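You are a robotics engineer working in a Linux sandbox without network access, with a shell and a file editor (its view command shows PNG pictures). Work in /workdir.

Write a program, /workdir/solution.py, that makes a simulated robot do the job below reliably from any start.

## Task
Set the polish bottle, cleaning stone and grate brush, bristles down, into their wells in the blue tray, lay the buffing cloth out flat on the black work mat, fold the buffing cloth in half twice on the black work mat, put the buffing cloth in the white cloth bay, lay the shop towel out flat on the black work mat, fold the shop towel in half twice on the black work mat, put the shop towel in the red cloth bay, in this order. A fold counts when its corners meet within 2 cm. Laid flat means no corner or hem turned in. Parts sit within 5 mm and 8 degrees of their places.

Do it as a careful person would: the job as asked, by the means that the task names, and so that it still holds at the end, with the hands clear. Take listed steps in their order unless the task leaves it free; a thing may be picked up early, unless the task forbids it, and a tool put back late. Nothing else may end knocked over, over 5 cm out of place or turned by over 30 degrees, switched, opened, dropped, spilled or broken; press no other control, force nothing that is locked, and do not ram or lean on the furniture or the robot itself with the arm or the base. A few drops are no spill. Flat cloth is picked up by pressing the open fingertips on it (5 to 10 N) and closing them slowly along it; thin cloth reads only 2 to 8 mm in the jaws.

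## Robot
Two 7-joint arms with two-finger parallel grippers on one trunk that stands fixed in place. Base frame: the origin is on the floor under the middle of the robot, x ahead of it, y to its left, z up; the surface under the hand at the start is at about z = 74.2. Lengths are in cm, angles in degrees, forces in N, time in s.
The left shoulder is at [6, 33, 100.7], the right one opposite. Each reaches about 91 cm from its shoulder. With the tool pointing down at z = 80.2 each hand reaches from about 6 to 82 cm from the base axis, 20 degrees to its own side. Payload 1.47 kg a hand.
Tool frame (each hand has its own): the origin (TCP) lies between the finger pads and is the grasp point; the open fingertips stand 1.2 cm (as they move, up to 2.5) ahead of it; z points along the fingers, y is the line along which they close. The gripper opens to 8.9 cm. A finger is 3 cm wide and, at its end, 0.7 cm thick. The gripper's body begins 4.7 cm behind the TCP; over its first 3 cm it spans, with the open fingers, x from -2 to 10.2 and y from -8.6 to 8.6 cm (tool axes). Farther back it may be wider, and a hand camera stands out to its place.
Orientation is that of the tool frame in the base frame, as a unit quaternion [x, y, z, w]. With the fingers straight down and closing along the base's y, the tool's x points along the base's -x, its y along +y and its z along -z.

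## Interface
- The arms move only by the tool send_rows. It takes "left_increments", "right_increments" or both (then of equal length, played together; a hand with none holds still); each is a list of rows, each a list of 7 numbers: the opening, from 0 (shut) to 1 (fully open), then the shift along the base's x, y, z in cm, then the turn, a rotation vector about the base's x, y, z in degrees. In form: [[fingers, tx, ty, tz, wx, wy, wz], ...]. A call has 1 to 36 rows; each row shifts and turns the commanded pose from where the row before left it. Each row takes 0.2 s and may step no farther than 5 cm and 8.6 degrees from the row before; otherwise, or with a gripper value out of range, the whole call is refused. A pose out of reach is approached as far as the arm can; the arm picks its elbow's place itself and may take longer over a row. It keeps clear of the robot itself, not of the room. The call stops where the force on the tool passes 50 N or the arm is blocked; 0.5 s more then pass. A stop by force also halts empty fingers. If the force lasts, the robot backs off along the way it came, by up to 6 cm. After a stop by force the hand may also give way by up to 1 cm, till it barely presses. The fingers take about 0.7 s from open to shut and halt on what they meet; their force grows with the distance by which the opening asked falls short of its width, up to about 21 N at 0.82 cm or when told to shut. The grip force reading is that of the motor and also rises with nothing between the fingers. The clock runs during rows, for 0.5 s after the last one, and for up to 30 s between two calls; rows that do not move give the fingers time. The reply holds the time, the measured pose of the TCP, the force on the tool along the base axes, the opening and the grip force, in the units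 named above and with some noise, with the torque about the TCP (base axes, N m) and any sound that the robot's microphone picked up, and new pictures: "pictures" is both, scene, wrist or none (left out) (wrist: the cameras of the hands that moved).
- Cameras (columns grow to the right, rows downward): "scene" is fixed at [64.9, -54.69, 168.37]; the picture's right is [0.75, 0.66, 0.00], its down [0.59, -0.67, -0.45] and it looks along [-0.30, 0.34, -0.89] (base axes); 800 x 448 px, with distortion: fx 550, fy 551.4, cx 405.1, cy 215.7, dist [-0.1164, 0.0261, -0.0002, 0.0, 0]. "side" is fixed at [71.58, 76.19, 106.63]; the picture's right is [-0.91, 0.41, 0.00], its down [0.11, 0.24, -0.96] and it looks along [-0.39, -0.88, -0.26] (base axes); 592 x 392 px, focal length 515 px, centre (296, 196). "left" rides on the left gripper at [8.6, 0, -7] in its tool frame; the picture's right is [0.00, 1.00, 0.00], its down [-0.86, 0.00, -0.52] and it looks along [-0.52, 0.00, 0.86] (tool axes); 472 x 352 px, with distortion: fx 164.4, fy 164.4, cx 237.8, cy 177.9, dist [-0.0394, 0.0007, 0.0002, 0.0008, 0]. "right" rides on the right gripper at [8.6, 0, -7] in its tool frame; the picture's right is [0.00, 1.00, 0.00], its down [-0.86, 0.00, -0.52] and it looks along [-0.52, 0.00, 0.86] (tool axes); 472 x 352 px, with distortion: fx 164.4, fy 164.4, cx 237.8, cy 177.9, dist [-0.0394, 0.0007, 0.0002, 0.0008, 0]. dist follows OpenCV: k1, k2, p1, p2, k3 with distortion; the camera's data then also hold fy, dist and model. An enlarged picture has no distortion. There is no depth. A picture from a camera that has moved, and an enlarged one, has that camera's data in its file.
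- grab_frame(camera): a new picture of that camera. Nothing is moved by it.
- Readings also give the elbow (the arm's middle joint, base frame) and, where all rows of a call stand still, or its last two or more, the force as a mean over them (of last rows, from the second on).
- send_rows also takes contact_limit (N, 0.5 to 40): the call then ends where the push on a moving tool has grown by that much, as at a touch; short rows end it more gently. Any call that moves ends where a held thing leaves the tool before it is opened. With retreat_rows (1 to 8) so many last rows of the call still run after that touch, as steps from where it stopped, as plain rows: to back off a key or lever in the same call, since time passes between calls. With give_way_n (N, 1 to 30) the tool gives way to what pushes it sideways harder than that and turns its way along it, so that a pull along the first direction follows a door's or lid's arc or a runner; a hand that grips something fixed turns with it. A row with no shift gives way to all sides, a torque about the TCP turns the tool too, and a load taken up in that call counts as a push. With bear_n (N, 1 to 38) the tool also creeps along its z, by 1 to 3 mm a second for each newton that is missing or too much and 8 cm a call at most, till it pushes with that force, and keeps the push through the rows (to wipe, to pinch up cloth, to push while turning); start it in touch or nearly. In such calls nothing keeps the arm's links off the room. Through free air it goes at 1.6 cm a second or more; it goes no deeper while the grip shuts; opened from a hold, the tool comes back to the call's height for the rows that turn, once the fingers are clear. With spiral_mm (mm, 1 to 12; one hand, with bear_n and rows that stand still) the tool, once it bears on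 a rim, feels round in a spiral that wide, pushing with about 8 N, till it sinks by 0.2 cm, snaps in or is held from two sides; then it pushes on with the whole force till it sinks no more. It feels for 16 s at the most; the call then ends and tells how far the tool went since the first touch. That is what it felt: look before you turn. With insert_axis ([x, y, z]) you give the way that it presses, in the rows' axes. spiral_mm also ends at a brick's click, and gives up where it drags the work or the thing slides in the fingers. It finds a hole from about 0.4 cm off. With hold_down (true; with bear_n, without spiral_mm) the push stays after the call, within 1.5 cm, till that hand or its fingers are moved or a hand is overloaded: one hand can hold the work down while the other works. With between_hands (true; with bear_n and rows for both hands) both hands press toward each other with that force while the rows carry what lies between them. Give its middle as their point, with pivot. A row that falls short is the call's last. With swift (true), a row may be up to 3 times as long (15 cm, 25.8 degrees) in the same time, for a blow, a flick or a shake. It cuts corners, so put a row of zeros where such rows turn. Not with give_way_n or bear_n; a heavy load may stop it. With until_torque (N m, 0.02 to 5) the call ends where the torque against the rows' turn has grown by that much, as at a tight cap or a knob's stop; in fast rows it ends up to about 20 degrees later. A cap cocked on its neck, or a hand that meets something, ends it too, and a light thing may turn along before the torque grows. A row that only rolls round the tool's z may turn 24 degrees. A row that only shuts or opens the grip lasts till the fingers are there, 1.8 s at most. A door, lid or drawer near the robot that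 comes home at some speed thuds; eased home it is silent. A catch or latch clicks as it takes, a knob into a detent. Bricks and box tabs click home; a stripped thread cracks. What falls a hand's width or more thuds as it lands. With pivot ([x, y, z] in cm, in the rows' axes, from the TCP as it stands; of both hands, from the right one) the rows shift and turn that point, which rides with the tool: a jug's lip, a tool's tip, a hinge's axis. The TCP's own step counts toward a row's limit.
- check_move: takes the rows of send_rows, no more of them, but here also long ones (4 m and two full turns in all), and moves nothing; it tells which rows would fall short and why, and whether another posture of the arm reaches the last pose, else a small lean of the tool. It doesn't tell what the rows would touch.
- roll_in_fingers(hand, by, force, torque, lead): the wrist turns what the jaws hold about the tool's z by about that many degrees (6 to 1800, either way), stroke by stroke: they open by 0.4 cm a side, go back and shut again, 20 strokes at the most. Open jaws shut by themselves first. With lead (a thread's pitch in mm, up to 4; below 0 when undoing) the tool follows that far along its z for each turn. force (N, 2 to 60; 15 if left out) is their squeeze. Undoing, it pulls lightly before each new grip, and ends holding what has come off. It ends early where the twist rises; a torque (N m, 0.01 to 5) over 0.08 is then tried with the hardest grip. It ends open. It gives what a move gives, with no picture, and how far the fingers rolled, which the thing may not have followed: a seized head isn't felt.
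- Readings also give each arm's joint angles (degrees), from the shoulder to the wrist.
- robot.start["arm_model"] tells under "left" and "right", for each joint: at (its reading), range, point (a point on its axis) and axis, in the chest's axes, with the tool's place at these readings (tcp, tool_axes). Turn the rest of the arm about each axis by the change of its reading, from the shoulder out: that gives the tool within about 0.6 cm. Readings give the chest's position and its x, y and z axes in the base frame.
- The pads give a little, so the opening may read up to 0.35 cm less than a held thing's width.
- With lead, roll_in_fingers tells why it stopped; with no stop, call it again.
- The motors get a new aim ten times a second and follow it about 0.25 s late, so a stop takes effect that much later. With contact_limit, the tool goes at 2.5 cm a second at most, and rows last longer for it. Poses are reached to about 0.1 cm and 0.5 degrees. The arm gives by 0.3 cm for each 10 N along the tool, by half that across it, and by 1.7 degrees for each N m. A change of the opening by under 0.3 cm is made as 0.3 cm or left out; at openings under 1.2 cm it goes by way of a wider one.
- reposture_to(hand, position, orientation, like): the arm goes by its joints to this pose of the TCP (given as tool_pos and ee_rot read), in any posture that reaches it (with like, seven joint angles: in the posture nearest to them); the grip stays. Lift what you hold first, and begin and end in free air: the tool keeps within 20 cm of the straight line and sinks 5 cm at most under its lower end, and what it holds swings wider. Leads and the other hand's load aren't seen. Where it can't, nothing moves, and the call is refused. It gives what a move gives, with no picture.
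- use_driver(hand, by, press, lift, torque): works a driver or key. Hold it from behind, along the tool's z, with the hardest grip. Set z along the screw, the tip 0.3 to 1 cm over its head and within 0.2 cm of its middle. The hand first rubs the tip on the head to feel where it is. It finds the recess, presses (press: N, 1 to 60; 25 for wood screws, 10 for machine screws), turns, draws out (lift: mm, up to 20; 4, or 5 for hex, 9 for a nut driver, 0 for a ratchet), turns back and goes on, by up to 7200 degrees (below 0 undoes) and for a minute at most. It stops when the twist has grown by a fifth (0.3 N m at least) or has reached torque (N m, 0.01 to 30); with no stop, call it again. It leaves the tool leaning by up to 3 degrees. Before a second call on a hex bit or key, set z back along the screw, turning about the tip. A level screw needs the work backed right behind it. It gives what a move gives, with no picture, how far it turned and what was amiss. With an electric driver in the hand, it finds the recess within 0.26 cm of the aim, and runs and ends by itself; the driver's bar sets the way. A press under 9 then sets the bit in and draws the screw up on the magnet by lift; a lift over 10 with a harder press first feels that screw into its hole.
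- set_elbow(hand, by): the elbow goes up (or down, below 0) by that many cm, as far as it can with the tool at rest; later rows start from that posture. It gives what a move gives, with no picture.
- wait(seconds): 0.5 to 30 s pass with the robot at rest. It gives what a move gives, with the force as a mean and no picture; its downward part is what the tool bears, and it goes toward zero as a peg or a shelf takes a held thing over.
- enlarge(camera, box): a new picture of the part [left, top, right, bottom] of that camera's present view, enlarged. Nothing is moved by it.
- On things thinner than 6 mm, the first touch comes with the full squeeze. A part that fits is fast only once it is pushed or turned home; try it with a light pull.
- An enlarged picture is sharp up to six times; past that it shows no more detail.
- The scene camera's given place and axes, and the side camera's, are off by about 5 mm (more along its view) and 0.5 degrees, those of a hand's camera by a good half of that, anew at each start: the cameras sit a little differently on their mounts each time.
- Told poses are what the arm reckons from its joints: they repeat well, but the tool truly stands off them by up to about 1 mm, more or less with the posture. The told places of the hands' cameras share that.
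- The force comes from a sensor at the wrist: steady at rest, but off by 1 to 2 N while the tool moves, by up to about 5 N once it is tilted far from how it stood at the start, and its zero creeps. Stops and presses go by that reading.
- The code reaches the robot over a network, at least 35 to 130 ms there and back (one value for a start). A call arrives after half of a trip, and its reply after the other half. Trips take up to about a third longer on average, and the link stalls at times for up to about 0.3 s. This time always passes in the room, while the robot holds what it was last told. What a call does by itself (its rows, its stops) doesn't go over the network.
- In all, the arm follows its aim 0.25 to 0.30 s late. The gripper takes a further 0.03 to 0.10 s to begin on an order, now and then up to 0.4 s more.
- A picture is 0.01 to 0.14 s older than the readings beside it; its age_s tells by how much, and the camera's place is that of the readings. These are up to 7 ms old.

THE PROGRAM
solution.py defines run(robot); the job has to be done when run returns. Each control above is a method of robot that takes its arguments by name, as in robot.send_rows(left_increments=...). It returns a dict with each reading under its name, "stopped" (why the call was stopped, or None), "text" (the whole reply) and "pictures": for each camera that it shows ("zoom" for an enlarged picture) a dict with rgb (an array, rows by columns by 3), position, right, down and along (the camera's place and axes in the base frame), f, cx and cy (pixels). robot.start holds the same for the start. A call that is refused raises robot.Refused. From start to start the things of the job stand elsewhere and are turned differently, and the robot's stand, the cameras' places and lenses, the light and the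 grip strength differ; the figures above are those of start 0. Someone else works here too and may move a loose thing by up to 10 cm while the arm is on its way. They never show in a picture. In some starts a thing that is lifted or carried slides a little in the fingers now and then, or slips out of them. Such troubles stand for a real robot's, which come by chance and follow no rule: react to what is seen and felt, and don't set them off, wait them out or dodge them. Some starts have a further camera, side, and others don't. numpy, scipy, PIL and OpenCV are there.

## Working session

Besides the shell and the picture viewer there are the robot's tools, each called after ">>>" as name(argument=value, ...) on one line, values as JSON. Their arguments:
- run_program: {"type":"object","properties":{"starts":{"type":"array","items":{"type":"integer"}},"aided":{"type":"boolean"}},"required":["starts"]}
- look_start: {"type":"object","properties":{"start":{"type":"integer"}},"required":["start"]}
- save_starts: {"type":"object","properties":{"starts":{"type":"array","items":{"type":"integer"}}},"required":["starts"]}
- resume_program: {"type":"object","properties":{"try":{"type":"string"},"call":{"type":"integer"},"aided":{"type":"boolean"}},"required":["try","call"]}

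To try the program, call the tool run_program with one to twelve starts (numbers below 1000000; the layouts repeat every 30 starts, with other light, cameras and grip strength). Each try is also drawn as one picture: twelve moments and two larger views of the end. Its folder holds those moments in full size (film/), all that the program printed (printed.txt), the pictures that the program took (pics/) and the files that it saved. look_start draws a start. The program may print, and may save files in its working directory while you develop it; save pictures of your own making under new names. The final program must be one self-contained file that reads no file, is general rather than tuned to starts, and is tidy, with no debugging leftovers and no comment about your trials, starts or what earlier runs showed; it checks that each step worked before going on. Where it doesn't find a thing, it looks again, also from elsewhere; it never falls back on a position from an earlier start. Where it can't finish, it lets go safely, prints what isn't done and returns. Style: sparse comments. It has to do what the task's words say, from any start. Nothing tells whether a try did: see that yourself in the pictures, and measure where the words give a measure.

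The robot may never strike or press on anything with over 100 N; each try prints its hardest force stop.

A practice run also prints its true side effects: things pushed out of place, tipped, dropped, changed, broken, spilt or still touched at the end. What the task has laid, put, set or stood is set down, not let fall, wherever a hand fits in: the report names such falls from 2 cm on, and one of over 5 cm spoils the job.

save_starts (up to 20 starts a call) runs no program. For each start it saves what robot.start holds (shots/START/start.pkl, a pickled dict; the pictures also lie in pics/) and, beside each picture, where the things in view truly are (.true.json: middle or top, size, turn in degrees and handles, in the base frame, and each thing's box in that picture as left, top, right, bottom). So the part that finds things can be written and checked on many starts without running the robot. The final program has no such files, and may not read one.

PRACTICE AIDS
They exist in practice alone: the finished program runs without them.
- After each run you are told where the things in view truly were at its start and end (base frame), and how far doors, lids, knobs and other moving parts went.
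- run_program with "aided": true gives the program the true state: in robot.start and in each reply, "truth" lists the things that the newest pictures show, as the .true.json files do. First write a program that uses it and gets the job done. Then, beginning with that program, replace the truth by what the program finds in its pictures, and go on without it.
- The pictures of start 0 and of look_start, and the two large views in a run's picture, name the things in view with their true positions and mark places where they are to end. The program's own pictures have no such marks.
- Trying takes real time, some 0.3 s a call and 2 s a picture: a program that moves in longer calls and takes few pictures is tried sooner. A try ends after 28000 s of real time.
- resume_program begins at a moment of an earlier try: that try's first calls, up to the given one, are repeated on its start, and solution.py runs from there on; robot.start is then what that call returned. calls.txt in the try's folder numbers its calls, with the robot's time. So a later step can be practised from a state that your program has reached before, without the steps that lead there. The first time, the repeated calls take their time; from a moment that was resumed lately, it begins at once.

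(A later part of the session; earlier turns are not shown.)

```bash
cd /workdir; python3 dev/tb.py 123 yellow fold1,fold2,square,bay,P | cut -c1-330; echo; python3 dev/tb.py 123 green fold1,fold2,square,bay,P | cut -c1-330; echo; grep -v "^   #\|^      true\|^TAG\|^STATE" runs/123_start2/log.txt | cut -c1-260 | sed -n '/^pack/,$p' | head -150
```

```text
 0 1:[-0.1,0.2,1.4][0.1,-0.1,1.2] fol(-4,-3,13|4,5,10|-2,-1)1.4 bay(1,-25,13|0,-4,11|-3,-11)2.8 squ(7,-4,13|2,6,10|-2,-10)1.8
 1 1:[-0.1,0.0,1.2][-0.1,-0.3,1.1] fol(5,-29,18|8,0,12|1,-4)3.4 squ(23,17,18|-3,10,11|4,2)3.4 squ(7,10,18|-9,8,10|3,2)2.2 bay(16,-4,19|-10,-3,9|1,-6)2.8 squ(-12,-5,18|-19,-1,6|-1,-7)2.2
 2 !the cloth is not in the fing! !the cloth is not where it wa! !stopped in row 22 (right han! !a hand fell short of its pla! !stopped in row 1 (right hand! !the cloth is not where it wa! !the cloth is not where it wa! !PRINT oth.name} is not folde!
 3 1:[0.3,0.2,1.2][-0.8,-0.1,1.2] fol(-15,0,13|-18,13,8|7,-7)3.2 squ(14,5,15|-12,-13,8|8,10)3.2 squ(2,0,14|-16,-13,6|8,9)3.3 bay(3,-22,15|-5,-13,12|9,-7)2.7 squ(5,-8,17|-6,-9,10|10,-4)1.9
 4 1:[-0.2,0.4,1.3][0.9,0.3,1.1] fol(-3,-3,16|2,5,11|-8,2)1.7 bay(16,-10,9|-8,-6,7|-4,-12)2.4 squ(-3,-1,15|-10,-3,7|-5,-12)1.8
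 5 1:[-0.3,0.1,1.2][0.1,-0.2,1.2] fol(-2,-3,13|4,3,9|2,-4)1.3 bay(8,-21,11|-9,-9,8|-1,-9)2.5 squ(20,2,11|-9,-8,8|-1,-9)3.1
 6 1:[-0.2,0.3,1.3][0.5,-0.3,1.2] fol(1,-6,12|7,1,10|-3,-5)1.5 bay(34,-1,13|3,8,6|3,-10)3.6 squ(3,6,22|-8,9,0|1,-6)2.5
 7 1:[-0.2,0.4,1.2][-0.7,0.0,1.2] fol(-9,0,13|-5,12,10|7,-6)2.2 bay(12,-23,13|-2,-18,11|7,-9)2.9 squ(0,-3,15|-14,-8,10|-3,3)1.9
 8 1:[-0.3,0.2,1.2][-0.3,-0.2,1.1] fol(-7,-6,13|1,5,10|4,-5)1.6 bay(15,-20,13|-9,-16,11|-5,-14)2.8 squ(1,-7,16|-17,-8,9|-9,-10)2.1
 9 1:[-0.3,0.1,1.3][-0.2,-0.4,1.1] fol(-12,2,15|-5,20,8|5,-5)2.7 squ(14,9,17|-17,-2,9|5,6)3.4 squ(5,3,17|-22,-4,6|3,5)3.0 bay(25,-15,17|-13,-16,7|6,-7)3.9 squ(3,-17,18|-19,-17,6|5,-7)2.6
12 1:[-0.3,0.4,1.2][0.5,-0.2,1.2] fol(-8,-3,13|2,2,10|-2,-3)1.6 bay(10,-29,13|-1,-10,12|-2,-12)3.3 squ(7,-2,14|-3,-6,11|-3,-10)1.8
13 1:[-0.2,0.4,1.3][0.4,0.0,1.1] fol(-7,-3,13|3,5,8|-2,-3)1.5 bay(14,-21,14|-6,-9,8|-3,-13)2.9 squ(-2,-12,12|-6,-6,8|-3,-11)1.7

 0 1:[-0.3,0.8,0.9][1.5,0.8,1.1] fol(-7,-1,6|1,-4,1|-15,6)1.9 !a layer has stayed on the ma! fol(-21,4,5|-9,5,1|-16,6)2.2 bay(-20,-20,7|-10,-15,4|-22,2)2.9 squ(-2,-2,4|-1,-3,2|-17,10)2.1
 1 1:[-0.2,0.3,1.0][0.9,0.5,1.2] fol(-3,0,5|0,2,3|-3,1)0.6 bay(11,-11,3|-7,-13,2|-7,-10)1.8 squ(11,-11,3|-7,-13,2|-7,-10)1.8
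 2
 3 1:[-0.2,0.6,1.1][1.0,0.7,1.2] fol(-7,3,5|-5,3,2|-12,6)1.3 bay(5,-12,6|-2,-9,3|-6,-10)1.4 squ(5,-12,6|-2,-9,3|-6,-10)1.4
 4 1:[-0.4,0.6,0.1][0.9,0.5,1.2] fol(-5,-8,8|-4,-4,7|-11,3)1.3 bay(11,-15,9|-8,-16,5|-5,-11)2.1 squ(0,-1,6|-16,-4,2|-11,-3)1.7
 5 1:[-0.5,0.5,0.6][0.9,0.6,1.1] fol(-11,21,-1|-7,18,0|-12,6)2.4 !a layer has stayed on the ma! fol(-22,24,0|-22,24,-1|-15,8)3.3 bay(-11,7,11|-11,13,9|-8,11)1.9
 6 1:[-0.6,0.9,0.8][1.3,1.1,1.2] fol(-7,13,2|-5,11,-1|-15,13)2.0 bay(-13,-20,1|-10,-18,1|-10,-19)2.4 squ(-6,-6,2|-3,-5,2|-6,-8)1.0
 7 1:[-0.1,0.5,1.0][1.4,1.0,1.1] fol(-6,3,3|-2,3,0|-15,8)1.7 bay(2,-3,5|2,1,1|-2,-15)1.7 squ(2,-3,5|2,1,1|-2,-15)1.7
 8 1:[0.1,0.6,1.2][0.7,0.6,1.2] fol(-1,9,3|0,11,0|-8,5)1.1 bay(4,-7,7|-10,-5,1|-4,-8)1.5 squ(-11,-6,5|-20,-4,0|-14,-7)2.0
 9 1:[0.2,0.7,1.2][1.1,0.6,1.2] fol(-5,18,-1|-3,17,-2|-14,5)1.9 bay(-23,-2,2|-24,-4,0|-6,-17)2.4 squ(-23,-2,2|-24,-4,0|-6,-17)2.4
12 1:[-0.2,0.6,1.1][0.9,0.6,1.2] fol(-16,23,-2|-7,19,-2|-12,8)2.8 bay(-9,-22,3|-12,-20,0|-6,-22)2.4 squ(3,3,3|0,3,1|0,-9)1.2
13 1:[-0.4,0.7,1.0][1.1,1.0,1.1] fol(-5,-3,6|0,-5,1|-12,9)1.9 bay(14,-13,5|6,-7,1|-10,-10)2.5 squ(1,0,6|-2,1,1|-11,-10)1.6

pack (buffing cloth)
inspect ()
calibrate_left ()
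 -> inspect [area 439 corners [[26.1, 28.4], [44.2, 28.3], [45.2, 54.2], [25.5, 56.3]] sides [18.1  25.99 19.8  27.86] gaps [1.52 0.35 0.33 0.85]]
fetch ([area 439 corners [[26.1, 28.4], [44.2, 28.3], [45.2, 54.2], [25.5, 56.3]] sides [18.1  25.99 19.8  27.86] gaps [1.52 0.35 0.33 0.85]] 0.78)
calibrate_left ()
inspect ()
calibrate_left ()
 -> inspect [area 516 corners [[23.9, 28.3], [44.1, 25.4], [46.9, 51.8], [25.7, 55.3]] sides [20.41 26.55 21.48 27.11] gaps [0.53 0.37 0.25 0.22]]
spread ([area 516 corners [[23.9, 28.3], [44.1, 25.4], [46.9, 51.8], [25.7, 55.3]] sides [20.41 26.55 21.48 27.11] gaps [0.53 0.37 0.25 0.22]] 0)
aim ([area 516 corners [[23.9, 28.3], [44.1, 25.4], [46.9, 51.8], [25.7, 55.3]] sides [20.41 26.55 21.48 27.11] gaps [0.53 0.37 0.25 0.22]] )
 -> aim {right:[[44.34 26.88] yaw -96] left:[[46.68 50.14] yaw 264]}
pinch ({right:[[44.34 26.88] yaw -96] left:[[46.68 50.14] yaw 264]})
tighten (3)
 -> tighten 12.09
inspect ()
 -> inspect [area 682 corners [[34.7, -5.8], [60.7, -7.9], [61.3, 19.3], [36.3, 21.7]] sides [26.03 27.13 25.06 27.56] gaps [0.14 0.23 0.55 0.16]]
spread ([area 682 corners [[34.7, -5.8], [60.7, -7.9], [61.3, 19.3], [36.3, 21.7]] sides [26.03 27.13 25.06 27.56] gaps [0.14 0.23 0.55 0.16]] -0.90)
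aim ([area 682 corners [[34.7, -5.8], [60.7, -7.9], [61.3, 19.3], [36.3, 21.7]] sides [26.03 27.13 25.06 27.56] gaps [0.14 0.23 0.55 0.16]] )
 -> aim {right:[[60.33 -6.28] yaw -90] left:[[60.48 17.63] yaw 270]}
pinch ({right:[[60.33 -6.28] yaw -90] left:[[60.48 17.63] yaw 270]})
tighten (3)
 -> tighten 12.10
inspect ()
 -> inspect [area 667 corners [[34.1, -6.1], [60.5, -9.8], [60.9, 17.7], [38.0, 21.2]] sides [26.66 27.53 23.12 27.61] gaps [0.15 0.65 0.3  0.14]]
unroll ([area 667 corners [[34.1, -6.1], [60.5, -9.8], [60.9, 17.7], [38.0, 21.2]] sides [26.66 27.53 23.12 27.61] gaps [0.15 0.65 0.3  0.14]] {2:[5.04 0.12]})
inspect ()
 -> inspect [area 686 corners [[34.8, -4.8], [61.0, -9.8], [63.2, 17.6], [39.6, 22.4]] sides [26.74 27.48 24.06 27.64] gaps [0.14 0.55 0.55 0.2 ]]
spread ([area 686 corners [[34.8, -4.8], [61.0, -9.8], [63.2, 17.6], [39.6, 22.4]] sides [26.74 27.48 24.06 27.64] gaps [0.14 0.55 0.55 0.2 ]] -2.00)
aim ([area 686 corners [[34.8, -4.8], [61.0, -9.8], [63.2, 17.6], [39.6, 22.4]] sides [26.74 27.48 24.06 27.64] gaps [0.14 0.55 0.55 0.2 ]] )
 -> aim {right:[[60.31 -8.08] yaw -95] left:[[62.63 16.08] yaw 265]}
pinch ({right:[[60.31 -8.08] yaw -95] left:[[62.63 16.08] yaw 265]})
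tighten (3)
 -> tighten 12.28
inspect ()
 -> inspect [area 646 corners [[34.4, -6.0], [60.4, -11.1], [61.4, 16.4], [39.3, 20.9]] sides [26.5  27.53 22.63 27.43] gaps [0.16 0.55 0.67 0.26]]
unroll ([area 646 corners [[34.4, -6.0], [60.4, -11.1], [61.4, 16.4], [39.3, 20.9]] sides [26.5  27.53 22.63 27.43] gaps [0.16 0.55 0.67 0.26]] {2:[5.21 0.12]})
inspect ()
 -> inspect [area 649 corners [[35.0, -4.4], [60.2, -11.2], [64.4, 15.7], [42.0, 22.3]] sides [26.04 27.2  23.33 27.64] gaps [0.21 0.49 0.45 0.13]]
spread ([area 649 corners [[35.0, -4.4], [60.2, -11.2], [64.4, 15.7], [42.0, 22.3]] sides [26.04 27.2  23.33 27.64] gaps [0.21 0.49 0.45 0.13]] -2.00)
aim ([area 649 corners [[35.0, -4.4], [60.2, -11.2], [64.4, 15.7], [42.0, 22.3]] sides [26.04 27.2  23.33 27.64] gaps [0.21 0.49 0.45 0.13]] )
 -> aim {right:[[60.3  -9.47] yaw -99] left:[[64.01 14.06] yaw 261]}
pinch ({right:[[60.3  -9.47] yaw -99] left:[[64.01 14.06] yaw 261]})
tighten (3)
 -> tighten 11.97
inspect ()
 -> inspect [area 614 corners [[38.4, -7.3], [61.3, -10.1], [62.6, 16.9], [37.9, 19.9]] sides [23.1  26.96 24.84 27.14] gaps [0.13 0.26 0.57 0.23]]
unroll ([area 614 corners [[38.4, -7.3], [61.3, -10.1], [62.6, 16.9], [37.9, 19.9]] sides [23.1  26.96 24.84 27.14] gaps [0.13 0.26 0.57 0.23]] {1:[ 4.95 -0.56] 2:[3.52 0.76]})
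inspect ()
 -> inspect [area 637 corners [[39.7, -8.0], [65.5, -9.8], [63.2, 17.4], [39.8, 19.4]] sides [25.83 27.33 23.43 27.42] gaps [0.13 0.58 0.62 0.21]]
spread ([area 637 corners [[39.7, -8.0], [65.5, -9.8], [63.2, 17.4], [39.8, 19.4]] sides [25.83 27.33 23.43 27.42] gaps [0.13 0.58 0.62 0.21]] -2.00)
aim ([area 637 corners [[39.7, -8.0], [65.5, -9.8], [63.2, 17.4], [39.8, 19.4]] sides [25.83 27.33 23.43 27.42] gaps [0.13 0.58 0.62 0.21]] )
 -> aim {right:[[65.13 -8.18] yaw -85] left:[[62.88 15.8 ] yaw 275]}
pinch ({right:[[65.13 -8.18] yaw -85] left:[[62.88 15.8 ] yaw 275]})
PRINT buffing cloth: the cloth is not in the fingers
withdraw ()
inspect ()
 -> inspect [area 617 corners [[40.1, -8.3], [65.3, -9.4], [61.9, 17.3], [39.9, 19.3]] sides [25.22 26.93 22.1  27.54] gaps [0.14 0.29 0.91 0.29]]
spread ([area 617 corners [[40.1, -8.3], [65.3, -9.4], [61.9, 17.3], [39.9, 19.3]] sides [25.22 26.93 22.1  27.54] gaps [0.14 0.29 0.91 0.29]] -2.00)
aim ([area 617 corners [[40.1, -8.3], [65.3, -9.4], [61.9, 17.3], [39.9, 19.3]] sides [25.22 26.93 22.1  27.54] gaps [0.14 0.29 0.91 0.29]] )
 -> aim {right:[[64.89 -7.83] yaw -82] left:[[61.52 15.72] yaw 278]}
pinch ({right:[[64.89 -7.83] yaw -82] left:[[61.52 15.72] yaw 278]})
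tighten (3)
 -> tighten 12.40
inspect ()
 -> inspect [area 625 corners [[37.1, -6.9], [61.8, -10.9], [61.5, 16.8], [39.5, 20.4]] sides [25.04 27.76 22.31 27.48] gaps [0.13 0.78 0.62 0.18]]
unroll ([area 625 corners [[37.1, -6.9], [61.8, -10.9], [61.5, 16.8], [39.5, 20.4]] sides [25.04 27.76 22.31 27.48] gaps [0.13 0.78 0.62 0.18]] {1:[ 3.33 -0.22] 2:[5.11 0.15]})
inspect ()
 -> inspect [area 622 corners [[39.9, -8.0], [63.8, -10.8], [64.1, 17.0], [41.5, 19.6]] sides [24.07 27.76 22.81 27.59] gaps [0.07 0.38 0.41 0.26]]
unroll ([area 622 corners [[39.9, -8.0], [63.8, -10.8], [64.1, 17.0], [41.5, 19.6]] sides [24.07 27.76 22.81 27.59] gaps [0.07 0.38 0.41 0.26]] {1:[ 4.13 -0.08] 2:[ 5.   -0.02]})
inspect ()
 -> inspect [area 614 corners [[40.3, -7.8], [64.2, -10.6], [64.4, 17.0], [42.1, 19.8]] sides [24.06 27.65 22.52 27.67] gaps [0.14 0.31 0.5  0.22]]
spread ([area 614 corners [[40.3, -7.8], [64.2, -10.6], [64.4, 17.0], [42.1, 19.8]] sides [24.06 27.65 22.52 27.67] gaps [0.14 0.31 0.5  0.22]] -2.00)
aim ([area 614 corners [[40.3, -7.8], [64.2, -10.6], [64.4, 17.0], [42.1, 19.8]] sides [24.06 27.65 22.52 27.67] gaps [0.14 0.31 0.5  0.22]] )
 -> aim {right:[[64.05 -9.04] yaw -91] left:[[64.05 15.32] yaw 269]}
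pinch ({right:[[64.05 -9.04] yaw -91] left:[[64.05 15.32] yaw 269]})
tighten (3)
 -> tighten 12.35
inspect ()
 -> inspect [area 611 corners [[37.9, -7.2], [61.9, -10.8], [62.3, 17.0], [40.6, 20.6]] sides [24.24 27.78 22.03 27.93] gaps [0.2  0.51 0.59 0.29]]
unroll ([area 611 corners [[37.9, -7.2], [61.9, -10.8], [62.3, 17.0], [40.6, 20.6]] sides [24.24 27.78 22.03 27.93] gaps [0.2  0.51 0.59 0.29]] {1:[ 3.96 -0.11] 2:[ 5.07 -0.04]})
inspect ()
 -> inspect [area 581 corners [[40.2, -6.5], [63.5, -10.5], [64.8, 16.8], [44.0, 21.1]] sides [23.63 27.33 21.29 27.8 ] gaps [0.26 0.76 0.73 0.28]]
spread ([area 581 corners [[40.2, -6.5], [63.5, -10.5], [64.8, 16.8], [44.0, 21.1]] sides [23.63 27.33 21.29 27.8 ] gaps [0.26 0.76 0.73 0.28]] -2.00)
aim ([area 581 corners [[40.2, -6.5], [63.5, -10.5], [64.8, 16.8], [44.0, 21.1]] sides [23.63 27.33 21.29 27.8 ] gaps [0.26 0.76 0.73 0.28]] )
 -> aim {right:[[63.54 -8.93] yaw -92] left:[[64.13 15.23] yaw 268]}
pinch ({right:[[63.54 -8.93] yaw -92] left:[[64.13 15.23] yaw 268]})
tighten (3)
 -> tighten 12.33
inspect ()
 -> inspect [area 546 corners [[38.7, -5.3], [61.3, -11.3], [62.1, 16.7], [44.6, 21.9]] sides [23.41 28.01 18.21 27.84] gaps [0.21 1.32 0.44 0.22]]
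spread ([area 546 corners [[38.7, -5.3], [61.3, -11.3], [62.1, 16.7], [44.6, 21.9]] sides [23.41 28.01 18.21 27.84] gaps [0.21 1.32 0.44 0.22]] -2.00)
aim ([area 546 corners [[38.7, -5.3], [61.3, -11.3], [62.1, 16.7], [44.6, 21.9]] sides [23.41 28.01 18.21 27.84] gaps [0.21 1.32 0.44 0.22]] )
 -> aim {right:[[60.41 -9.74] yaw -94] left:[[61.3  14.78] yaw 266]}
pinch ({right:[[60.41 -9.74] yaw -94] left:[[61.3  14.78] yaw 266]})
tighten (3)
 -> tighten 12.64
inspect ()
 -> inspect [area 560 corners [[39.8, -5.8], [63.4, -9.8], [62.5, 17.5], [43.8, 21.7]] sides [23.95 27.35 19.17 27.74] gaps [0.14 0.82 0.68 0.19]]
spread ([area 560 corners [[39.8, -5.8], [63.4, -9.8], [62.5, 17.5], [43.8, 21.7]] sides [23.95 27.35 19.17 27.74] gaps [0.14 0.82 0.68 0.19]] -2.00)
aim ([area 560 corners [[39.8, -5.8], [63.4, -9.8], [62.5, 17.5], [43.8, 21.7]] sides [23.95 27.35 19.17 27.74] gaps [0.14 0.82 0.68 0.19]] )
 -> aim {right:[[62.86 -7.98] yaw -88] left:[[61.83 15.89] yaw 272]}
pinch ({right:[[62.86 -7.98] yaw -88] left:[[61.83 15.89] yaw 272]})
tighten (3)
 -> tighten 12.29
inspect ()
 -> inspect [area 526 corners [[39.4, -7.3], [60.1, -10.4], [61.0, 17.1], [42.2, 20.3]] sides [20.94 27.57 19.14 27.75] gaps [0.14 1.19 1.74 0.23]]
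spread ([area 526 corners [[39.4, -7.3], [60.1, -10.4], [61.0, 17.1], [42.2, 20.3]] sides [20.94 27.57 19.14 27.75] gaps [0.14 1.19 1.74 0.23]] -2.00)
aim ([area 526 corners [[39.4, -7.3], [60.1, -10.4], [61.0, 17.1], [42.2, 20.3]] sides [20.94 27.57 19.14 27.75] gaps [0.14 1.19 1.74 0.23]] )
 -> aim {right:[[59.45 -9.07] yaw -91] left:[[59.65 15.71] yaw 269]}
pinch ({right:[[59.45 -9.07] yaw -91] left:[[59.65 15.71] yaw 269]})
tighten (3)
 -> tighten 12.65
inspect ()
 -> inspect [area 482 corners [[40.9, -7.0], [60.8, -10.8], [59.3, 18.2], [42.8, 20.5]] sides [20.24 28.97 16.72 27.5 ] gaps [0.13 0.03 0.88 0.22]]
spread ([area 482 corners [[40.9, -7.0], [60.8, -10.8], [59.3, 18.2], [42.8, 20.5]] sides [20.24 28.97 16.72 27.5 ] gaps [0.13 0.03 0.88 0.22]] -2.00)
aim ([area 482 corners [[40.9, -7.0], [60.8, -10.8], [59.3, 18.2], [42.8, 20.5]] sides [20.24 28.97 16.72 27.5 ] gaps [0.13 0.03 0.88 0.22]] )
 -> aim {right:[[60.36 -9.67] yaw -87] left:[[59.3  16.25] yaw 273]}
pinch ({right:[[60.36 -9.67] yaw -87] left:[[59.3  16.25] yaw 273]})
tighten (3)
 -> tighten 13.63
inspect ()
 -> inspect [area 449 corners [[42.6, -7.6], [60.0, -12.6], [60.6, 17.6], [44.1, 20.0]] sides [18.11 30.22 16.68 27.6 ] gaps [0.19 0.59 1.23 0.33]]
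spread ([area 449 corners [[42.6, -7.6], [60.0, -12.6], [60.6, 17.6], [44.1, 20.0]] sides [18.11 30.22 16.68 27.6 ] gaps [0.19 0.59 1.23 0.33]] -2.00)
aim ([area 449 corners [[42.6, -7.6], [60.0, -12.6], [60.6, 17.6], [44.1, 20.0]] sides [18.11 30.22 16.68 27.6 ] gaps [0.19 0.59 1.23 0.33]] )
 -> aim {right:[[ 59.45 -11.31] yaw -90] left:[[59.75 15.89] yaw 270]}
pinch ({right:[[ 59.45 -11.31] yaw -90] left:[[59.75 15.89] yaw 270]})
tighten (3)
 -> tighten 14.67
inspect ()
 -> inspect [area 475 corners [[39.0, 0.5], [59.0, -10.7], [61.9, 19.3], [49.8, 26.3]] sides [22.91 30.21 13.94 28.04] gaps [0.14 1.94 1.05 0.49]]
spread ([area 475 corners [[39.0, 0.5], [59.0, -10.7], [61.9, 19.3], [49.8, 26.3]] sides [22.91 30.21 13.94 28.04] gaps [0.14 1.94 1.05 0.49]] -2.00)
aim ([area 475 corners [[39.0, 0.5], [59.0, -10.7], [61.9, 19.3], [49.8, 26.3]] sides [22.91 30.21 13.94 28.04] gaps [0.14 1.94 1.05 0.49]] )
 -> aim {right:[[58.56 -9.29] yaw -93] left:[[60.33 18.09] yaw 267]}
pinch ({right:[[58.56 -9.29] yaw -93] left:[[60.33 18.09] yaw 267]})
tighten (3)
 -> tighten 14.14
inspect ()
 -> inspect [area 467 corners [[41.2, -0.6], [60.2, -12.5], [64.4, 17.9], [52.2, 25.5]] sides [22.39 30.61 14.45 28.33] gaps [0.16 2.14 1.53 0.73]]
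spread ([area 467 corners [[41.2, -0.6], [60.2, -12.5], [64.4, 17.9], [52.2, 25.5]] sides [22.39 30.61 14.45 28.33] gaps [0.16 2.14 1.53 0.73]] -2.00)
aim ([area 467 corners [[41.2, -0.6], [60.2, -12.5], [64.4, 17.9], [52.2, 25.5]] sides [22.39 30.61 14.45 28.33] gaps [0.16 2.14 1.53 0.73]] )
PRINT buffing cloth: the cloth is not where it was
withdraw ()
inspect ()
 -> inspect [area 455 corners [[41.2, -0.5], [59.7, -12.4], [63.9, 16.3], [52.4, 26.2]] sides [22.04 28.99 15.2  29.05] gaps [0.12 2.19 1.51 1.4 ]]
spread ([area 455 corners [[41.2, -0.5], [59.7, -12.4], [63.9, 16.3], [52.4, 26.2]] sides [22.04 28.99 15.2  29.05] gaps [0.12 2.19 1.51 1.4 ]] -2.00)
aim ([area 455 corners [[41.2, -0.5], [59.7, -12.4], [63.9, 16.3], [52.4, 26.2]] sides [22.04 28.99 15.2  29.05] gaps [0.12 2.19 1.51 1.4 ]] )
 -> aim {right:[[ 59.02 -10.93] yaw -96] left:[[61.95 16.23] yaw 264]}
pinch ({right:[[ 59.02 -10.93] yaw -96] left:[[61.95 16.23] yaw 264]})
tighten (3)
```

```bash
cd /workdir; sed -n '/^pack/,$p' runs/123_start2/log.txt | grep -v "^TAG\|^STATE" | cut -c1-250 | sed -n 22,110p; cat dev/pv.py | head -30; cat dev/seq.sh
```

```text
   #93 t172.7 send  l [45.48 50.14 86.19] F[-0.1, -0.3, -0.1] op 0.0 gf 19.0 ey 35 j7 60 J[-3, 2, -20, 134, 0] r [43.08 27.29 86.11] F[0.0, -0.1, 0.3] op 4.0 gf 0.0 ey -10 j7 -18 J[49, 62, 25, 42, -22] 
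   #94 t173.9 repo {'hand': 'right', 'position': [43.08, 27.29, 86.11], 'orientation': [0.744, 0.668, 0.001, 0.002], 'like': [58.40734657772023, 56.463759164746925, 0.0, 41.7, 0.0, 79.2, -18.1]} r [43.06 27.34 86.21] F[-0.1, -0.2, 0.1] op 4.0 gf 0.0 
   #95 look right
   #96 look left
 -> aim {right:[[44.34 26.88] yaw -96] left:[[46.68 50.14] yaw 264]}
pinch ({right:[[44.34 26.88] yaw -96] left:[[46.68 50.14] yaw 264]})
   #97 t175.4 send  l [45.69 50.23 77.23] F[-0.4, 0.1, -0.1] op 4.56 gf 0.0 ey 36 j7 55 J[-5, 15, -18, 136, 8] r [43.42 26.87 77.18] F[-0.2, -0.3, -0.1] op 4.56 gf 0.1 ey -9 j7 -26 J[56, 65, 3, 48, -2] 
   #98 t176.7 send  l [45.82 50.24 76.75] F[-0.2, -0.1, -0.1] op 4.56 gf 0.0 ey 36 j7 55 J[-5, 16, -18, 135, 8] r [43.41 27.04 76.79] F[-0.3, -0.1, 0.2] op 4.56 gf 0.0 ey -9 j7 -26 J[57, 66, 3, 47, -2] 
   #99 t179.6 send {'bear_n': 6} l [44.08 50.44 76.62] F[1.1, -0.4, 5.5] op 0.48 gf 2.0 ey 36 j7 55 J[-5, 14, -19, 138, 7] r [41.66 27.29 76.58] F[1.2, 0.0, 5.8] op 0.44 gf 2.9 ey -9 j7 -25 J[57, 63, 4, 53, -1] 
   #100 t180.6 send  l [43.95 50.43 76.62] F[0.3, -0.3, 2.3] op 0.48 gf 1.6 ey 36 j7 55 J[-5, 14, -19, 138, 7] r [41.59 27.26 76.61] F[0.7, 0.2, 3.8] op 0.44 gf 3.0 ey -9 j7 -25 J[57, 63, 4, 54, -1] 
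   #101 t186.2 send  l [43.91 50.38 76.61] F[-0.1, -0.5, 2.8] op 0.2 gf 27.9 ey 36 j7 55 J[-5, 14, -19, 138, 7] r [41.59 27.26 76.61] F[0.7, 0.2, 3.9] op 0.44 gf 3.2 ey -9 j7 -25 J[57, 63, 4, 54, -1] 
   #102 t187.4 send  r [41.63 27.27 76.62] F[0.4, 0.0, 3.6] op 0.88 gf 0.0 ey -9 j7 -25 J[57, 63, 4, 52, -1] 
   #103 t193.0 send  r [41.57 27.31 76.6 ] F[-0.1, -0.3, 3.8] op 0.2 gf 12.7 ey -9 j7 -25 J[57, 63, 4, 53, -1] 
   #104 t194.0 send  l [42.82 50.52 79.48] F[0.1, -0.3, -0.3] op 0.2 gf 28.2 ey 35 j7 57 J[-4, 8, -21, 140, 3] r [40.49 27.33 79.25] F[-0.1, -0.2, -0.5] op 0.2 gf 12.5 ey -9 j7 -24 J[57, 59, 4, 56, -1] 
tighten (3)
   #105 t195.8 send {'contact_limit': 2} l [42.92 50.99 79.44] F[-0.2, -1.4, -0.1] op 0.2 gf 28.0 ey 36 j7 56 J[-4, 9, -21, 139, 3] r [40.51 26.92 79.29] F[0.2, 1.2, -0.2] op 0.2 gf 13.2 ey -10 j7 -24 J[57, 58, 4, 58, -1] 6 (right hand): the force on
   #106 t197.5 send  l [42.92 50.98 79.44] F[-0.4, -1.3, 0.2] op 0.2 gf 27.7 ey 36 j7 56 J[-4, 9, -21, 139, 3] r [40.52 26.91 79.3 ] F[0.0, 1.0, 0.1] op 0.2 gf 13.2 ey -10 j7 -24 J[57, 58, 4, 58, -1] 
 -> tighten 12.09
   #107 t202.2 send  l [ 29.91  17.76 104.02] F[-0.2, -1.8, -0.2] op 0.2 gf 28.2 ey 33 j7 108 J[5, -42, 19, 138, 13] r [ 29.88  -6.41 103.9 ] F[-0.4, 1.1, 0.0] op 0.2 gf 12.9 ey -39 j7 -40 J[51, -24, -2, 128, -1] 
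   #108 t207.2 send  l [57.14 17.63 77.15] F[-0.8, -2.7, 0.2] op 0.2 gf 28.1 ey 15 j7 175 J[65, 41, -57, 133, -56] r [57.08 -6.44 77.11] F[0.8, 1.0, 0.4] op 0.2 gf 12.3 ey -15 j7 -27 J[69, 38, -42, 128, -23] 
   #109 t210.2 send  l [55.52 17.74 81.99] F[-0.1, -0.2, -0.1] op 1.8 gf 0.0 ey 30 j7 112 J[5, 21, 13, 116, -7] r [55.44 -6.53 82.03] F[0.1, -0.5, -0.1] op 1.84 gf 0.1 ey -24 j7 -64 J[32, 27, -5, 106, 3] 
inspect ()
   #110 t212.5 send  l [46.99 17.64 93.94] F[-0.4, -0.1, 0.0] op 1.8 gf 0.0 ey 31 j7 110 J[6, -4, 15, 127, 1] r [46.99 -6.39 93.9 ] F[0.2, 0.1, 0.0] op 1.84 gf 0.0 ey -29 j7 -57 J[35, 5, -2, 115, 0] 
   #111 look left
      true [[36.0,21.8,74.3],[34.6,-6.0,74.3],[60.6,-7.6,74.3],[59.8,19.7,74.3]] d [27.8 26.  27.3 23.9 38.3 36. ] open 0.92 top 75.6
   #112 look right
 -> inspect [area 682 corners [[34.7, -5.8], [60.7, -7.9], [61.3, 19.3], [36.3, 21.7]] sides [26.03 27.13 25.06 27.56] gaps [0.14 0.23 0.55 0.16]]
spread ([area 682 corners [[34.7, -5.8], [60.7, -7.9], [61.3, 19.3], [36.3, 21.7]] sides [26.03 27.13 25.06 27.56] gaps [0.14 0.23 0.55 0.16]] -0.90)
aim ([area 682 corners [[34.7, -5.8], [60.7, -7.9], [61.3, 19.3], [36.3, 21.7]] sides [26.03 27.13 25.06 27.56] gaps [0.14 0.23 0.55 0.16]] )
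   #113 t214.8 send  l [59.87 17.59 86.12] F[-0.1, -0.2, 0.1] op 1.8 gf 0.1 ey 30 j7 110 J[6, 24, 12, 104, -6] r [59.36 -6.17 86.18] F[0.0, 0.0, 0.1] op 1.84 gf 0.0 ey -24 j7 -64 J[29, 30, -3, 93, 2] 
   #114 look right
   #115 look left
 -> aim {right:[[60.33 -6.28] yaw -90] left:[[60.48 17.63] yaw 270]}
pinch ({right:[[60.33 -6.28] yaw -90] left:[[60.48 17.63] yaw 270]})
   #116 t216.9 send  l [59.47 17.57 77.32] F[0.0, 0.2, -0.3] op 4.64 gf 0.0 ey 30 j7 112 J[5, 33, 12, 106, -9] r [59.37 -6.27 77.19] F[0.1, -0.4, -0.2] op 4.56 gf 0.1 ey -22 j7 -66 J[30, 39, -4, 95, 4] 
   #117 t218.8 send  l [59.5  17.65 76.68] F[-0.1, 0.1, 0.3] op 4.64 gf 0.0 ey 30 j7 112 J[5, 34, 12, 106, -9] r [59.39 -6.31 76.8 ] F[-0.2, -0.3, 0.0] op 4.56 gf 0.1 ey -22 j7 -66 J[30, 40, -4, 95, 4] 
   #118 t221.8 send {'bear_n': 6} l [57.93 17.62 76.84] F[2.0, 0.1, 3.5] op 0.56 gf 2.0 ey 30 j7 112 J[5, 32, 12, 109, -9] r [57.92 -6.3  76.83] F[3.0, -0.5, 5.1] op 0.68 gf 2.4 ey -22 j7 -66 J[30, 37, -4, 99, 4] 
   #119 t222.8 send  l [57.72 17.64 76.84] F[0.8, 0.1, 2.3] op 0.56 gf 1.7 ey 30 j7 112 J[5, 31, 12, 110, -8] r [57.69 -6.3  76.82] F[1.4, -0.3, 3.6] op 0.68 gf 1.6 ey -22 j7 -66 J[30, 37, -4, 99, 5] 
   #120 t223.7 send  l [57.67 17.64 76.83] F[0.4, -0.1, 2.8] op 0.24 gf 27.9 ey 30 j7 112 J[5, 31, 12, 110, -8] r [57.62 -6.29 76.79] F[1.0, -0.4, 2.7] op 0.2 gf 24.1 ey -22 j7 -66 J[30, 37, -4, 98, 4] 
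   #121 t224.9 send  l [56.67 17.61 79.72] F[-0.1, 0.2, 0.0] op 0.24 gf 27.9 ey 30 j7 111 J[5, 27, 13, 112, -7] r [56.45 -6.26 79.53] F[0.1, 0.0, -0.1] op 0.2 gf 24.3 ey -23 j7 -65 J[31, 33, -4, 101, 4] 
tighten (3)
   #122 t226.3 send {'contact_limit': 2} l [56.67 17.82 79.79] F[-0.1, -1.5, -0.4] op 0.24 gf 27.4 ey 31 j7 111 J[4, 26, 13, 112, -7] r [56.49 -6.4  79.58] F[-0.1, 1.4, -0.2] op 0.2 gf 23.9 ey -23 j7 -65 J[31, 33, -4, 101, 4] 4 (right hand): the forc
   #123 t227.3 send  l [56.65 17.81 79.63] F[-0.3, -1.4, -0.3] op 0.24 gf 27.6 ey 30 j7 111 J[4, 27, 13, 112, -7] r [56.49 -6.38 79.58] F[-0.2, 1.0, 0.2] op 0.2 gf 24.5 ey -23 j7 -65 J[31, 33, -4, 101, 4] 
 -> tighten 12.10
   #124 t230.8 send  l [ 29.99  16.3  104.03] F[-0.1, -1.6, -0.5] op 0.24 gf 27.8 ey 34 j7 113 J[11, -39, 17, 137, 11] r [ 29.96  -7.93 103.92] F[0.0, 0.8, 0.0] op 0.2 gf 24.3 ey -38 j7 -46 J[40, -26, 5, 130, 2] 
   #125 t235.9 send  l [57.12 16.23 77.14] F[-0.1, -1.0, -0.4] op 0.24 gf 28.0 ey 15 j7 176 J[67, 40, -56, 132, -55] r [57.21 -7.84 77.08] F[1.2, -0.2, -0.1] op 0.2 gf 24.4 ey -16 j7 -10 J[66, 37, -43, 126, -44] 
   #126 t238.9 send  l [55.41 16.28 82.01] F[-0.4, 0.1, -0.4] op 1.8 gf 0.2 ey 30 j7 113 J[8, 21, 12, 115, -6] r [55.46 -7.89 82.01] F[-0.1, -0.2, -0.2] op 1.8 gf 0.1 ey -26 j7 -61 J[22, 26, 5, 107, -4] 
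inspect ()
   #127 t240.6 send  l [47.02 16.21 93.96] F[-0.2, 0.2, 0.4] op 1.8 gf 0.2 ey 31 j7 112 J[8, -3, 14, 126, 1] r [47.03 -7.79 93.99] F[0.1, -0.2, 0.1] op 1.8 gf 0.1 ey -29 j7 -58 J[23, 4, 8, 117, -1] 
   #128 look left
      true [[37.9,21.4,74.3],[33.9,-6.2,74.3],[60.3,-9.2,74.3],[60.5,18.2,74.3]] d [27.9 26.6 27.4 22.8 37.9 36.1] open 0.91 top 75.7
   #129 look right
 -> inspect [area 667 corners [[34.1, -6.1], [60.5, -9.8], [60.9, 17.7], [38.0, 21.2]] sides [26.66 27.53 23.12 27.61] gaps [0.15 0.65 0.3  0.14]]
unroll ([area 667 corners [[34.1, -6.1], [60.5, -9.8], [60.9, 17.7], [38.0, 21.2]] sides [26.66 27.53 23.12 27.61] gaps [0.15 0.65 0.3  0.14]] {2:[5.04 0.12]})
   #130 t242.1 send  l [53.73 15.83 82.74] F[0.2, 0.2, 0.1] op 1.8 gf 0.0 ey 30 j7 114 J[9, 18, 12, 119, -5] 
   #131 t246.5 send  l [61.95 16.13 81.94] F[-0.4, 0.0, -0.4] op 0.0 gf 22.5 ey 29 j7 112 J[10, 32, 8, 99, -6] 
inspect ()
   #132 t248.4 send  l [49.09 17.5  94.03] F[-0.2, 0.1, 0.0] op 0.0 gf 22.9 ey 31 j7 110 J[7, 0, 13, 122, 0] r [49.   -6.48 93.98] F[0.0, -0.4, 0.0] op 1.8 gf 0.0 ey -29 j7 -57 J[23, 8, 9, 112, -2] 
   #133 look left
      true [[39.4,22.5,74.1],[34.6,-5.0,74.3],[60.3,-9.3,74.3],[61.3,18.1,74.3]] d [27.9 26.1 27.4 22.3 38.1 35.3] open 0.9 top 76.0
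   #134 look right
 -> inspect [area 686 corners [[34.8, -4.8], [61.0, -9.8], [63.2, 17.6], [39.6, 22.4]] sides [26.74 27.48 24.06 27.64] gaps [0.14 0.55 0.55 0.2 ]]
spread ([area 686 corners [[34.8, -4.8], [61.0, -9.8], [63.2, 17.6], [39.6, 22.4]] sides [26.74 27.48 24.06 27.64] gaps [0.14 0.55 0.55 0.2 ]] -2.00)
aim ([area 686 corners [[34.8, -4.8], [61.0, -9.8], [63.2, 17.6], [39.6, 22.4]] sides [26.74 27.48 24.06 27.64] gaps [0.14 0.55 0.55 0.2 ]] )
   #135 t250.7 send  l [61.89 16.06 86.02] F[-0.1, -0.1, 0.3] op 0.0 gf 23.1 ey 29 j7 105 J[8, 28, 10, 97, -6] r [59.73 -7.95 86.03] F[0.1, -0.1, 0.0] op 1.8 gf 0.1 ey -26 j7 -58 J[20, 30, 6, 95, -4] 
   #136 look right
   #137 look left
 -> aim {right:[[60.31 -8.08] yaw -95] left:[[62.63 16.08] yaw 265]}
pinch ({right:[[60.31 -8.08] yaw -95] left:[[62.63 16.08] yaw 265]})
   #138 t252.2 send  l [61.74 16.14 77.3 ] F[-0.3, 0.2, 0.0] op 4.61 gf 0.0 ey 29 j7 106 J[9, 37, 9, 99, -7] r [59.36 -8.02 77.3 ] F[-0.1, -0.3, -0.1] op 4.64 gf 0.1 ey -24 j7 -59 J[22, 38, 4, 97, -2] 
   #139 t254.1 send  l [61.62 16.05 76.77] F[0.0, 0.4, 0.2] op 4.61 gf 0.1 ey 29 j7 106 J[9, 37, 9, 99, -7] r [59.43 -8.   76.74] F[-0.2, -0.4, -0.2] op 4.64 gf 0.0 ey -24 j7 -58 J[22, 38, 3, 97, -2] 
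   #140 t257.1 send {'bear_n': 6} l [59.84 16.23 76.82] F[0.3, -0.5, 4.0] op 0.65 gf 1.3 ey 29 j7 106 J[9, 35, 9, 103, -7] r [57.85 -7.91 76.79] F[3.3, -0.5, 4.3] op 0.65 gf 4.3 ey -25 j7 -58 J[22, 36, 4, 100, -2] 
   #141 t258.0 send  l [59.81 16.24 76.82] F[0.7, -0.9, 1.7] op 0.59 gf 0.5 ey 29 j7 106 J[9, 35, 9, 103, -7] r [57.73 -7.87 76.83] F[2.0, -0.4, 2.6] op 0.56 gf 3.2 ey -25 j7 -58 J[22, 36, 4, 100, -2] 
   #142 t259.0 send  l [59.74 16.27 76.84] F[1.4, -0.8, 1.9] op 0.24 gf 28.2 ey 29 j7 106 J[9, 35, 9, 103, -7] r [57.69 -7.92 76.79] F[1.2, -1.2, 3.3] op 0.2 gf 27.9 ey -25 j7 -58 J[22, 36, 4, 100, -2] 
   #143 t259.9 send  l [58.68 16.39 79.74] F[0.1, 0.0, -0.2] op 0.24 gf 27.5 ey 29 j7 106 J[9, 30, 9, 106, -6] r [56.48 -7.77 79.51] F[0.1, -0.4, -0.5] op 0.2 gf 28.3 ey -25 j7 -58 J[22, 32, 5, 103, -1] 
tighten (3)
   #144 t261.4 send {'contact_limit': 2} l [58.75 16.57 79.77] F[-0.5, -1.5, -0.3] op 0.24 gf 27.8 ey 29 j7 106 J[9, 30, 9, 106, -6] r [56.41 -7.97 79.63] F[0.2, 1.2, 0.1] op 0.2 gf 27.8 ey -25 j7 -58 J[22, 31, 5, 103, -1] 5 (left hand): the force on
   #145 t262.4 send  l [58.75 16.57 79.75] F[-0.2, -1.0, -0.3] op 0.24 gf 28.0 ey 29 j7 106 J[9, 30, 9, 106, -6] r [56.48 -7.89 79.61] F[0.3, 0.8, 0.0] op 0.2 gf 28.0 ey -25 j7 -58 J[22, 32, 5, 103, -1] 
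 -> tighten 12.28
   #146 t266.2 send  l [ 29.94  15.41 103.95] F[0.0, -1.7, 0.2] op 0.24 gf 27.6 ey 35 j7 116 J[16, -38, 16, 137, 9] r [ 30.07  -9.22 103.89] F[0.2, 1.2, -0.1] op 0.2 gf 28.1 ey -36 j7 -51 J[28, -28, 13, 131, 6] 
   #147 t271.9 send  l [57.24 15.44 77.04] F[-0.6, -1.5, -0.4] op 0.24 gf 28.2 ey 16 j7 175 J[65, 39, -53, 132, -54] r [57.18 -9.16 77.09] F[0.8, 0.4, 0.3] op 0.2 gf 28.1 ey -16 j7 7 J[64, 37, -45, 124, -63] 
   #148 t275.5 send  l [55.52 15.44 81.99] F[-0.4, 0.1, -0.2] op 1.77 gf 0.0 ey 29 j7 113 J[11, 22, 10, 115, -5] r [55.44 -9.23 82.02] F[0.1, -0.5, -0.1] op 1.8 gf 0.0 ey -27 j7 -60 J[15, 26, 12, 108, -7] 
inspect ()
   #149 t277.8 send  l [47.   15.06 94.01] F[0.1, 0.1, -0.1] op 1.77 gf 0.0 ey 31 j7 113 J[12, -2, 12, 124, 0] r [46.92 -8.88 93.93] F[0.1, -0.3, 0.0] op 1.8 gf 0.0 ey -30 j7 -59 J[15, 3, 16, 118, -1] 
   #150 look left
      true [[39.1,21.0,74.3],[34.2,-6.2,74.3],[60.4,-10.4,74.3],[59.1,16.3,74.3]] d [27.6 26.5 26.7 20.5 37.9 33.6] open 0.87 top 76.9
   #151 look right
 -> inspect [area 646 corners [[34.4, -6.0], [60.4, -11.1], [61.4, 16.4], [39.3, 20.9]] sides [26.5  27.53 22.63 27.43] gaps [0.16 0.55 0.67 0.26]]
unroll ([area 646 corners [[34.4, -6.0], [60.4, -11.1], [61.4, 16.4], [39.3, 20.9]] sides [26.5  27.53 22.63 27.43] gaps [0.16 0.55 0.67 0.26]] {2:[5.21 0.12]})
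exec(open('/workdir/dev/vt.py').read())
# usage: pv.py x0 x1 y0 y1 z res cols files  -> plan views with calibrated mounts; far is up, left is left
def PV(f):
    p = L(f); m = Mount()
    if p.get('offset') is not None: m.offset = np.array(p['offset']); m.white = p.get('white')
    h = p['hand']; v = View(p, m, p['pose'][h + '_opening'] if h in HANDS else None); v.T = {t['name']: t for t in p['truth'] or []}; v.raw = p; return v
def plan_image(v, x0, x1, y0, y1, z, res, mask=False):
    g = Grid((x0, y0), (x1, y1), 1 / res); rgb, seen = v.plan(g, z)
    im = np.clip(rgb * v.mount.white, 0, 255)[..., ::-1]
    if mask: im = im * (.4 + .6 * seen[..., None])
    return np.ascontiguousarray(im.astype(np.uint8)[::-1, ::-1])
def ticks(im, x0, x1, y0, y1, res):
    px = lambda x, y: (int((y1 - y) * res) - 1, int((x1 - x) * res) - 1)
    for x in range(int(np.ceil(x0 / 5) * 5), int(x1), 5):
        for y in range(int(np.ceil(y0 / 5) * 5), int(y1), 5): cv2.circle(im, px(x, y), 1, (255, 255, 255), -1)
        cv2.putText(im, str(x), (0, px(x, 0)[1]), 0, .4, (255, 255, 0))
    for y in range(int(np.ceil(y0 / 5) * 5), int(y1), 5): cv2.putText(im, str(y), (px(0, y)[0], 12), 0, .4, (255, 255, 0))
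    return px
if __name__ == '__main__':
    x0, x1, y0, y1, z, res, cols = map(float, sys.argv[1:8]); ims = []
    for f in sys.argv[8:]:
        v = PV(f); im = plan_image(v, x0, x1, y0, y1, z, res); px = ticks(im, x0, x1, y0, y1, res)
        for t in v.T.values():
            for c in t.get('own_corners', []): cv2.circle(im, px(c[0], c[1]), 3, (0, 0, 255), 1)
        cv2.putText(im, f[-22:-4], (30, im.shape[0] - 6), 0, .45, (0, 255, 255)); ims.append(im)
    sheet(ims, int(cols))
for d in /workdir/runs/$1_start*; do echo -n "$(basename $d): "; grep -E "^(spread|iron|fetch|first_fold|second_fold|put_away|withdraw|unroll|pack|settle|draw_out|draw_back)|PRINT" $d/log.txt | awk '/^spread/{printf "S"; next} /^unroll/{printf "u";next} /^settle/{printf "s";next} /^draw_out/{printf "o";next} /^iron/{printf "i";next} /^fetch/{printf "f";next} /^first/{printf "1";next} /^second/{printf "2";next} /^put/{printf "P";next} /^withdraw/{printf "w";next} /^pack/{printf " | ";next} /PRINT/{printf "!"}'; echo; done
```

```bash
cd /workdir; sh dev/seq.sh 123 2>&1 | cut -c1-260; sh dev/seq.sh 120 2>&1 | cut -c1-200
```

```text
123_start0: !! | Si12Ps | fSiSi12P!wPs
123_start1:  | Si12Ps | ffSi12Ps
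123_start12:  | Si12Ps | fffSuiSi12Ps
123_start13:  | Si12Ps | fSi12Ps
123_start2: ! | fSSuSuSuS!wSuuSuSSSSSSSS!wS!wS!w!SSSS!wS!w!
123_start3:  | ffSi12Ps | fffffSi12Ps
123_start4:  | Si12Ps | ffSiiSiiSi12Ps
123_start5:  | Si12Ps | fSiSi12P!wP
123_start6: ! | Si12Ps | fSio12Ps
123_start7:  | Si12Ps | fSi12Ps
123_start8:  | Si12Ps | fSi12Ps
123_start9:  | Si12Ps | fffSuiSi12Ps
120_start18: !! | Si12Ps | ffffSi12P!wPs
120_start19:  | Si12Ps | fSSui12P!wPs
120_start20:  | Si12Ps | S!wSSSSSSSSSSSSSSSSSSS!wS!wS!wS!wS!w!
120_start21:  | Si12Ps | ffffSi12Ps
120_start22:  | Si12Ps | fffSi12P!wPs
120_start23:  | Si12Ps | ffffSi12P!wPs
120_start24:  | Si12Ps | fffSi12Ps
120_start25:  | ffSi12Ps | ffffSi12Ps
120_start26:  | Si12Ps | fSi12Ps
120_start27:  | Si12P!wPs | fSi12Ps
120_start28:  | Si12Ps | ffSi12Ps
120_start29:  | Si12Ps | fSi12Ps
```

```bash
cd /workdir; python3 dev/pv.py 28 70 -16 28 74.3 11 3 runs/123_start2/v087.pkl runs/123_start2/v111.pkl runs/123_start2/v115.pkl runs/123_start2/v128.pkl runs/123_start2/v133.pkl runs/123_start2/v150.pkl 2>&1 | tail -3; ls runs/123_start2/*.pkl | head -60 | tr '\n' ' ' | sed 's/runs.123_start2.//g'; for n in 0 1 3 4 5 6 7 8 9 12 13; do sed -n '/^pack (buff/,/^first_fold/p' runs/123_start$n/log.txt | grep -A1 "^iron" | head -1 | cut -c1-200; done
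```

```text
    p = L(f); m = Mount()
  File "<string>", line 4, in L
FileNotFoundError: [Errno 2] No such file or directory: 'runs/123_start2/v087.pkl'
v003.pkl v005.pkl v007.pkl v009.pkl v011.pkl v013.pkl v026.pkl v028.pkl v030.pkl v032.pkl v044.pkl v046.pkl v048.pkl v050.pkl v058.pkl v060.pkl v061.pkl v063.pkl v065.pkl v077.pkl v079.pkl v082.pkl v084.pkl v086.pkl v092.pkl v095.pkl v096.pkl v111.pkl v112.pkl v114.pkl v115.pkl v128.pkl v129.pkl v133.pkl v134.pkl v136.pkl v137.pkl v150.pkl v151.pkl v155.pkl v156.pkl v158.pkl v159.pkl v176.pkl v177.pkl v181.pkl v182.pkl v184.pkl v185.pkl v196.pkl v197.pkl v199.pkl v200.pkl v213.pkl v214.pkl v218.pkl v219.pkl v223.pkl v224.pkl v226.pkl iron ([area 703 corners [[28.9, -22.3], [55.6, -23.7], [55.6, 4.0], [29.0, 5.0]] sides [26.77 27.74 26.54 27.3 ] gaps [0.2  0.25 0.38 0.23]])
iron ([area 711 corners [[28.8, -12.0], [55.5, -13.6], [55.9, 14.2], [28.9, 15.2]] sides [26.74 27.77 26.96 27.24] gaps [0.13 0.25 0.47 0.18]])
iron ([area 687 corners [[40.2, -11.7], [66.5, -13.4], [66.6, 14.1], [40.6, 15.4]] sides [26.32 27.52 26.12 27.07] gaps [0.21 0.17 0.63 0.28]])
iron ([area 691 corners [[36.1, -21.7], [62.6, -23.7], [62.8, 4.0], [36.4, 5.1]] sides [26.5  27.73 26.39 26.78] gaps [0.14 0.18 0.68 0.17]])
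iron ([area 713 corners [[28.7, -17.4], [55.5, -19.0], [55.8, 9.0], [29.3, 10.2]] sides [26.87 27.96 26.49 27.58] gaps [0.19 0.22 0.49 0.18]])
iron ([area 700 corners [[29.0, -21.6], [55.4, -23.5], [55.8, 4.3], [29.5, 5.6]] sides [26.49 27.76 26.31 27.22] gaps [0.13 0.28 0.7  0.24]])
iron ([area 696 corners [[36.0, -21.7], [62.3, -23.6], [62.5, 4.3], [36.0, 5.3]] sides [26.44 27.83 26.59 26.98] gaps [0.19 0.34 0.58 0.23]])
iron ([area 688 corners [[34.1, -21.8], [60.4, -23.6], [60.4, 4.2], [34.3, 5.1]] sides [26.31 27.78 26.14 26.9 ] gaps [0.2  0.29 0.41 0.17]])
iron ([area 688 corners [[34.2, -6.5], [60.3, -8.4], [61.0, 19.1], [34.8, 20.5]] sides [26.24 27.47 26.25 26.97] gaps [0.14 0.22 0.57 0.19]])
iron ([area 703 corners [[36.6, -11.6], [63.2, -13.4], [63.9, 14.4], [37.1, 15.5]] sides [26.62 27.86 26.86 27.07] gaps [0.13 0.34 0.68 0.28]])
iron ([area 698 corners [[36.4, -21.8], [62.7, -23.8], [63.4, 4.0], [36.8, 5.1]] sides [26.41 27.75 26.54 26.91] gaps [0.03 0.21 0.47 0.25]])
```

```bash
cd /workdir; python3 dev/pv.py 22 70 -16 58 74.3 8 3 runs/123_start2/v086.pkl runs/123_start2/v092.pkl runs/123_start2/v111.pkl runs/123_start2/v128.pkl runs/123_start2/v133.pkl runs/123_start2/v150.pkl 2>&1 | tail -3; ls view | head
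```

```text
a.png
b.png
c.png
m.png
m2.png
scene0.png
scene1.png
scene2.png
scene3.png
scene4.png
```

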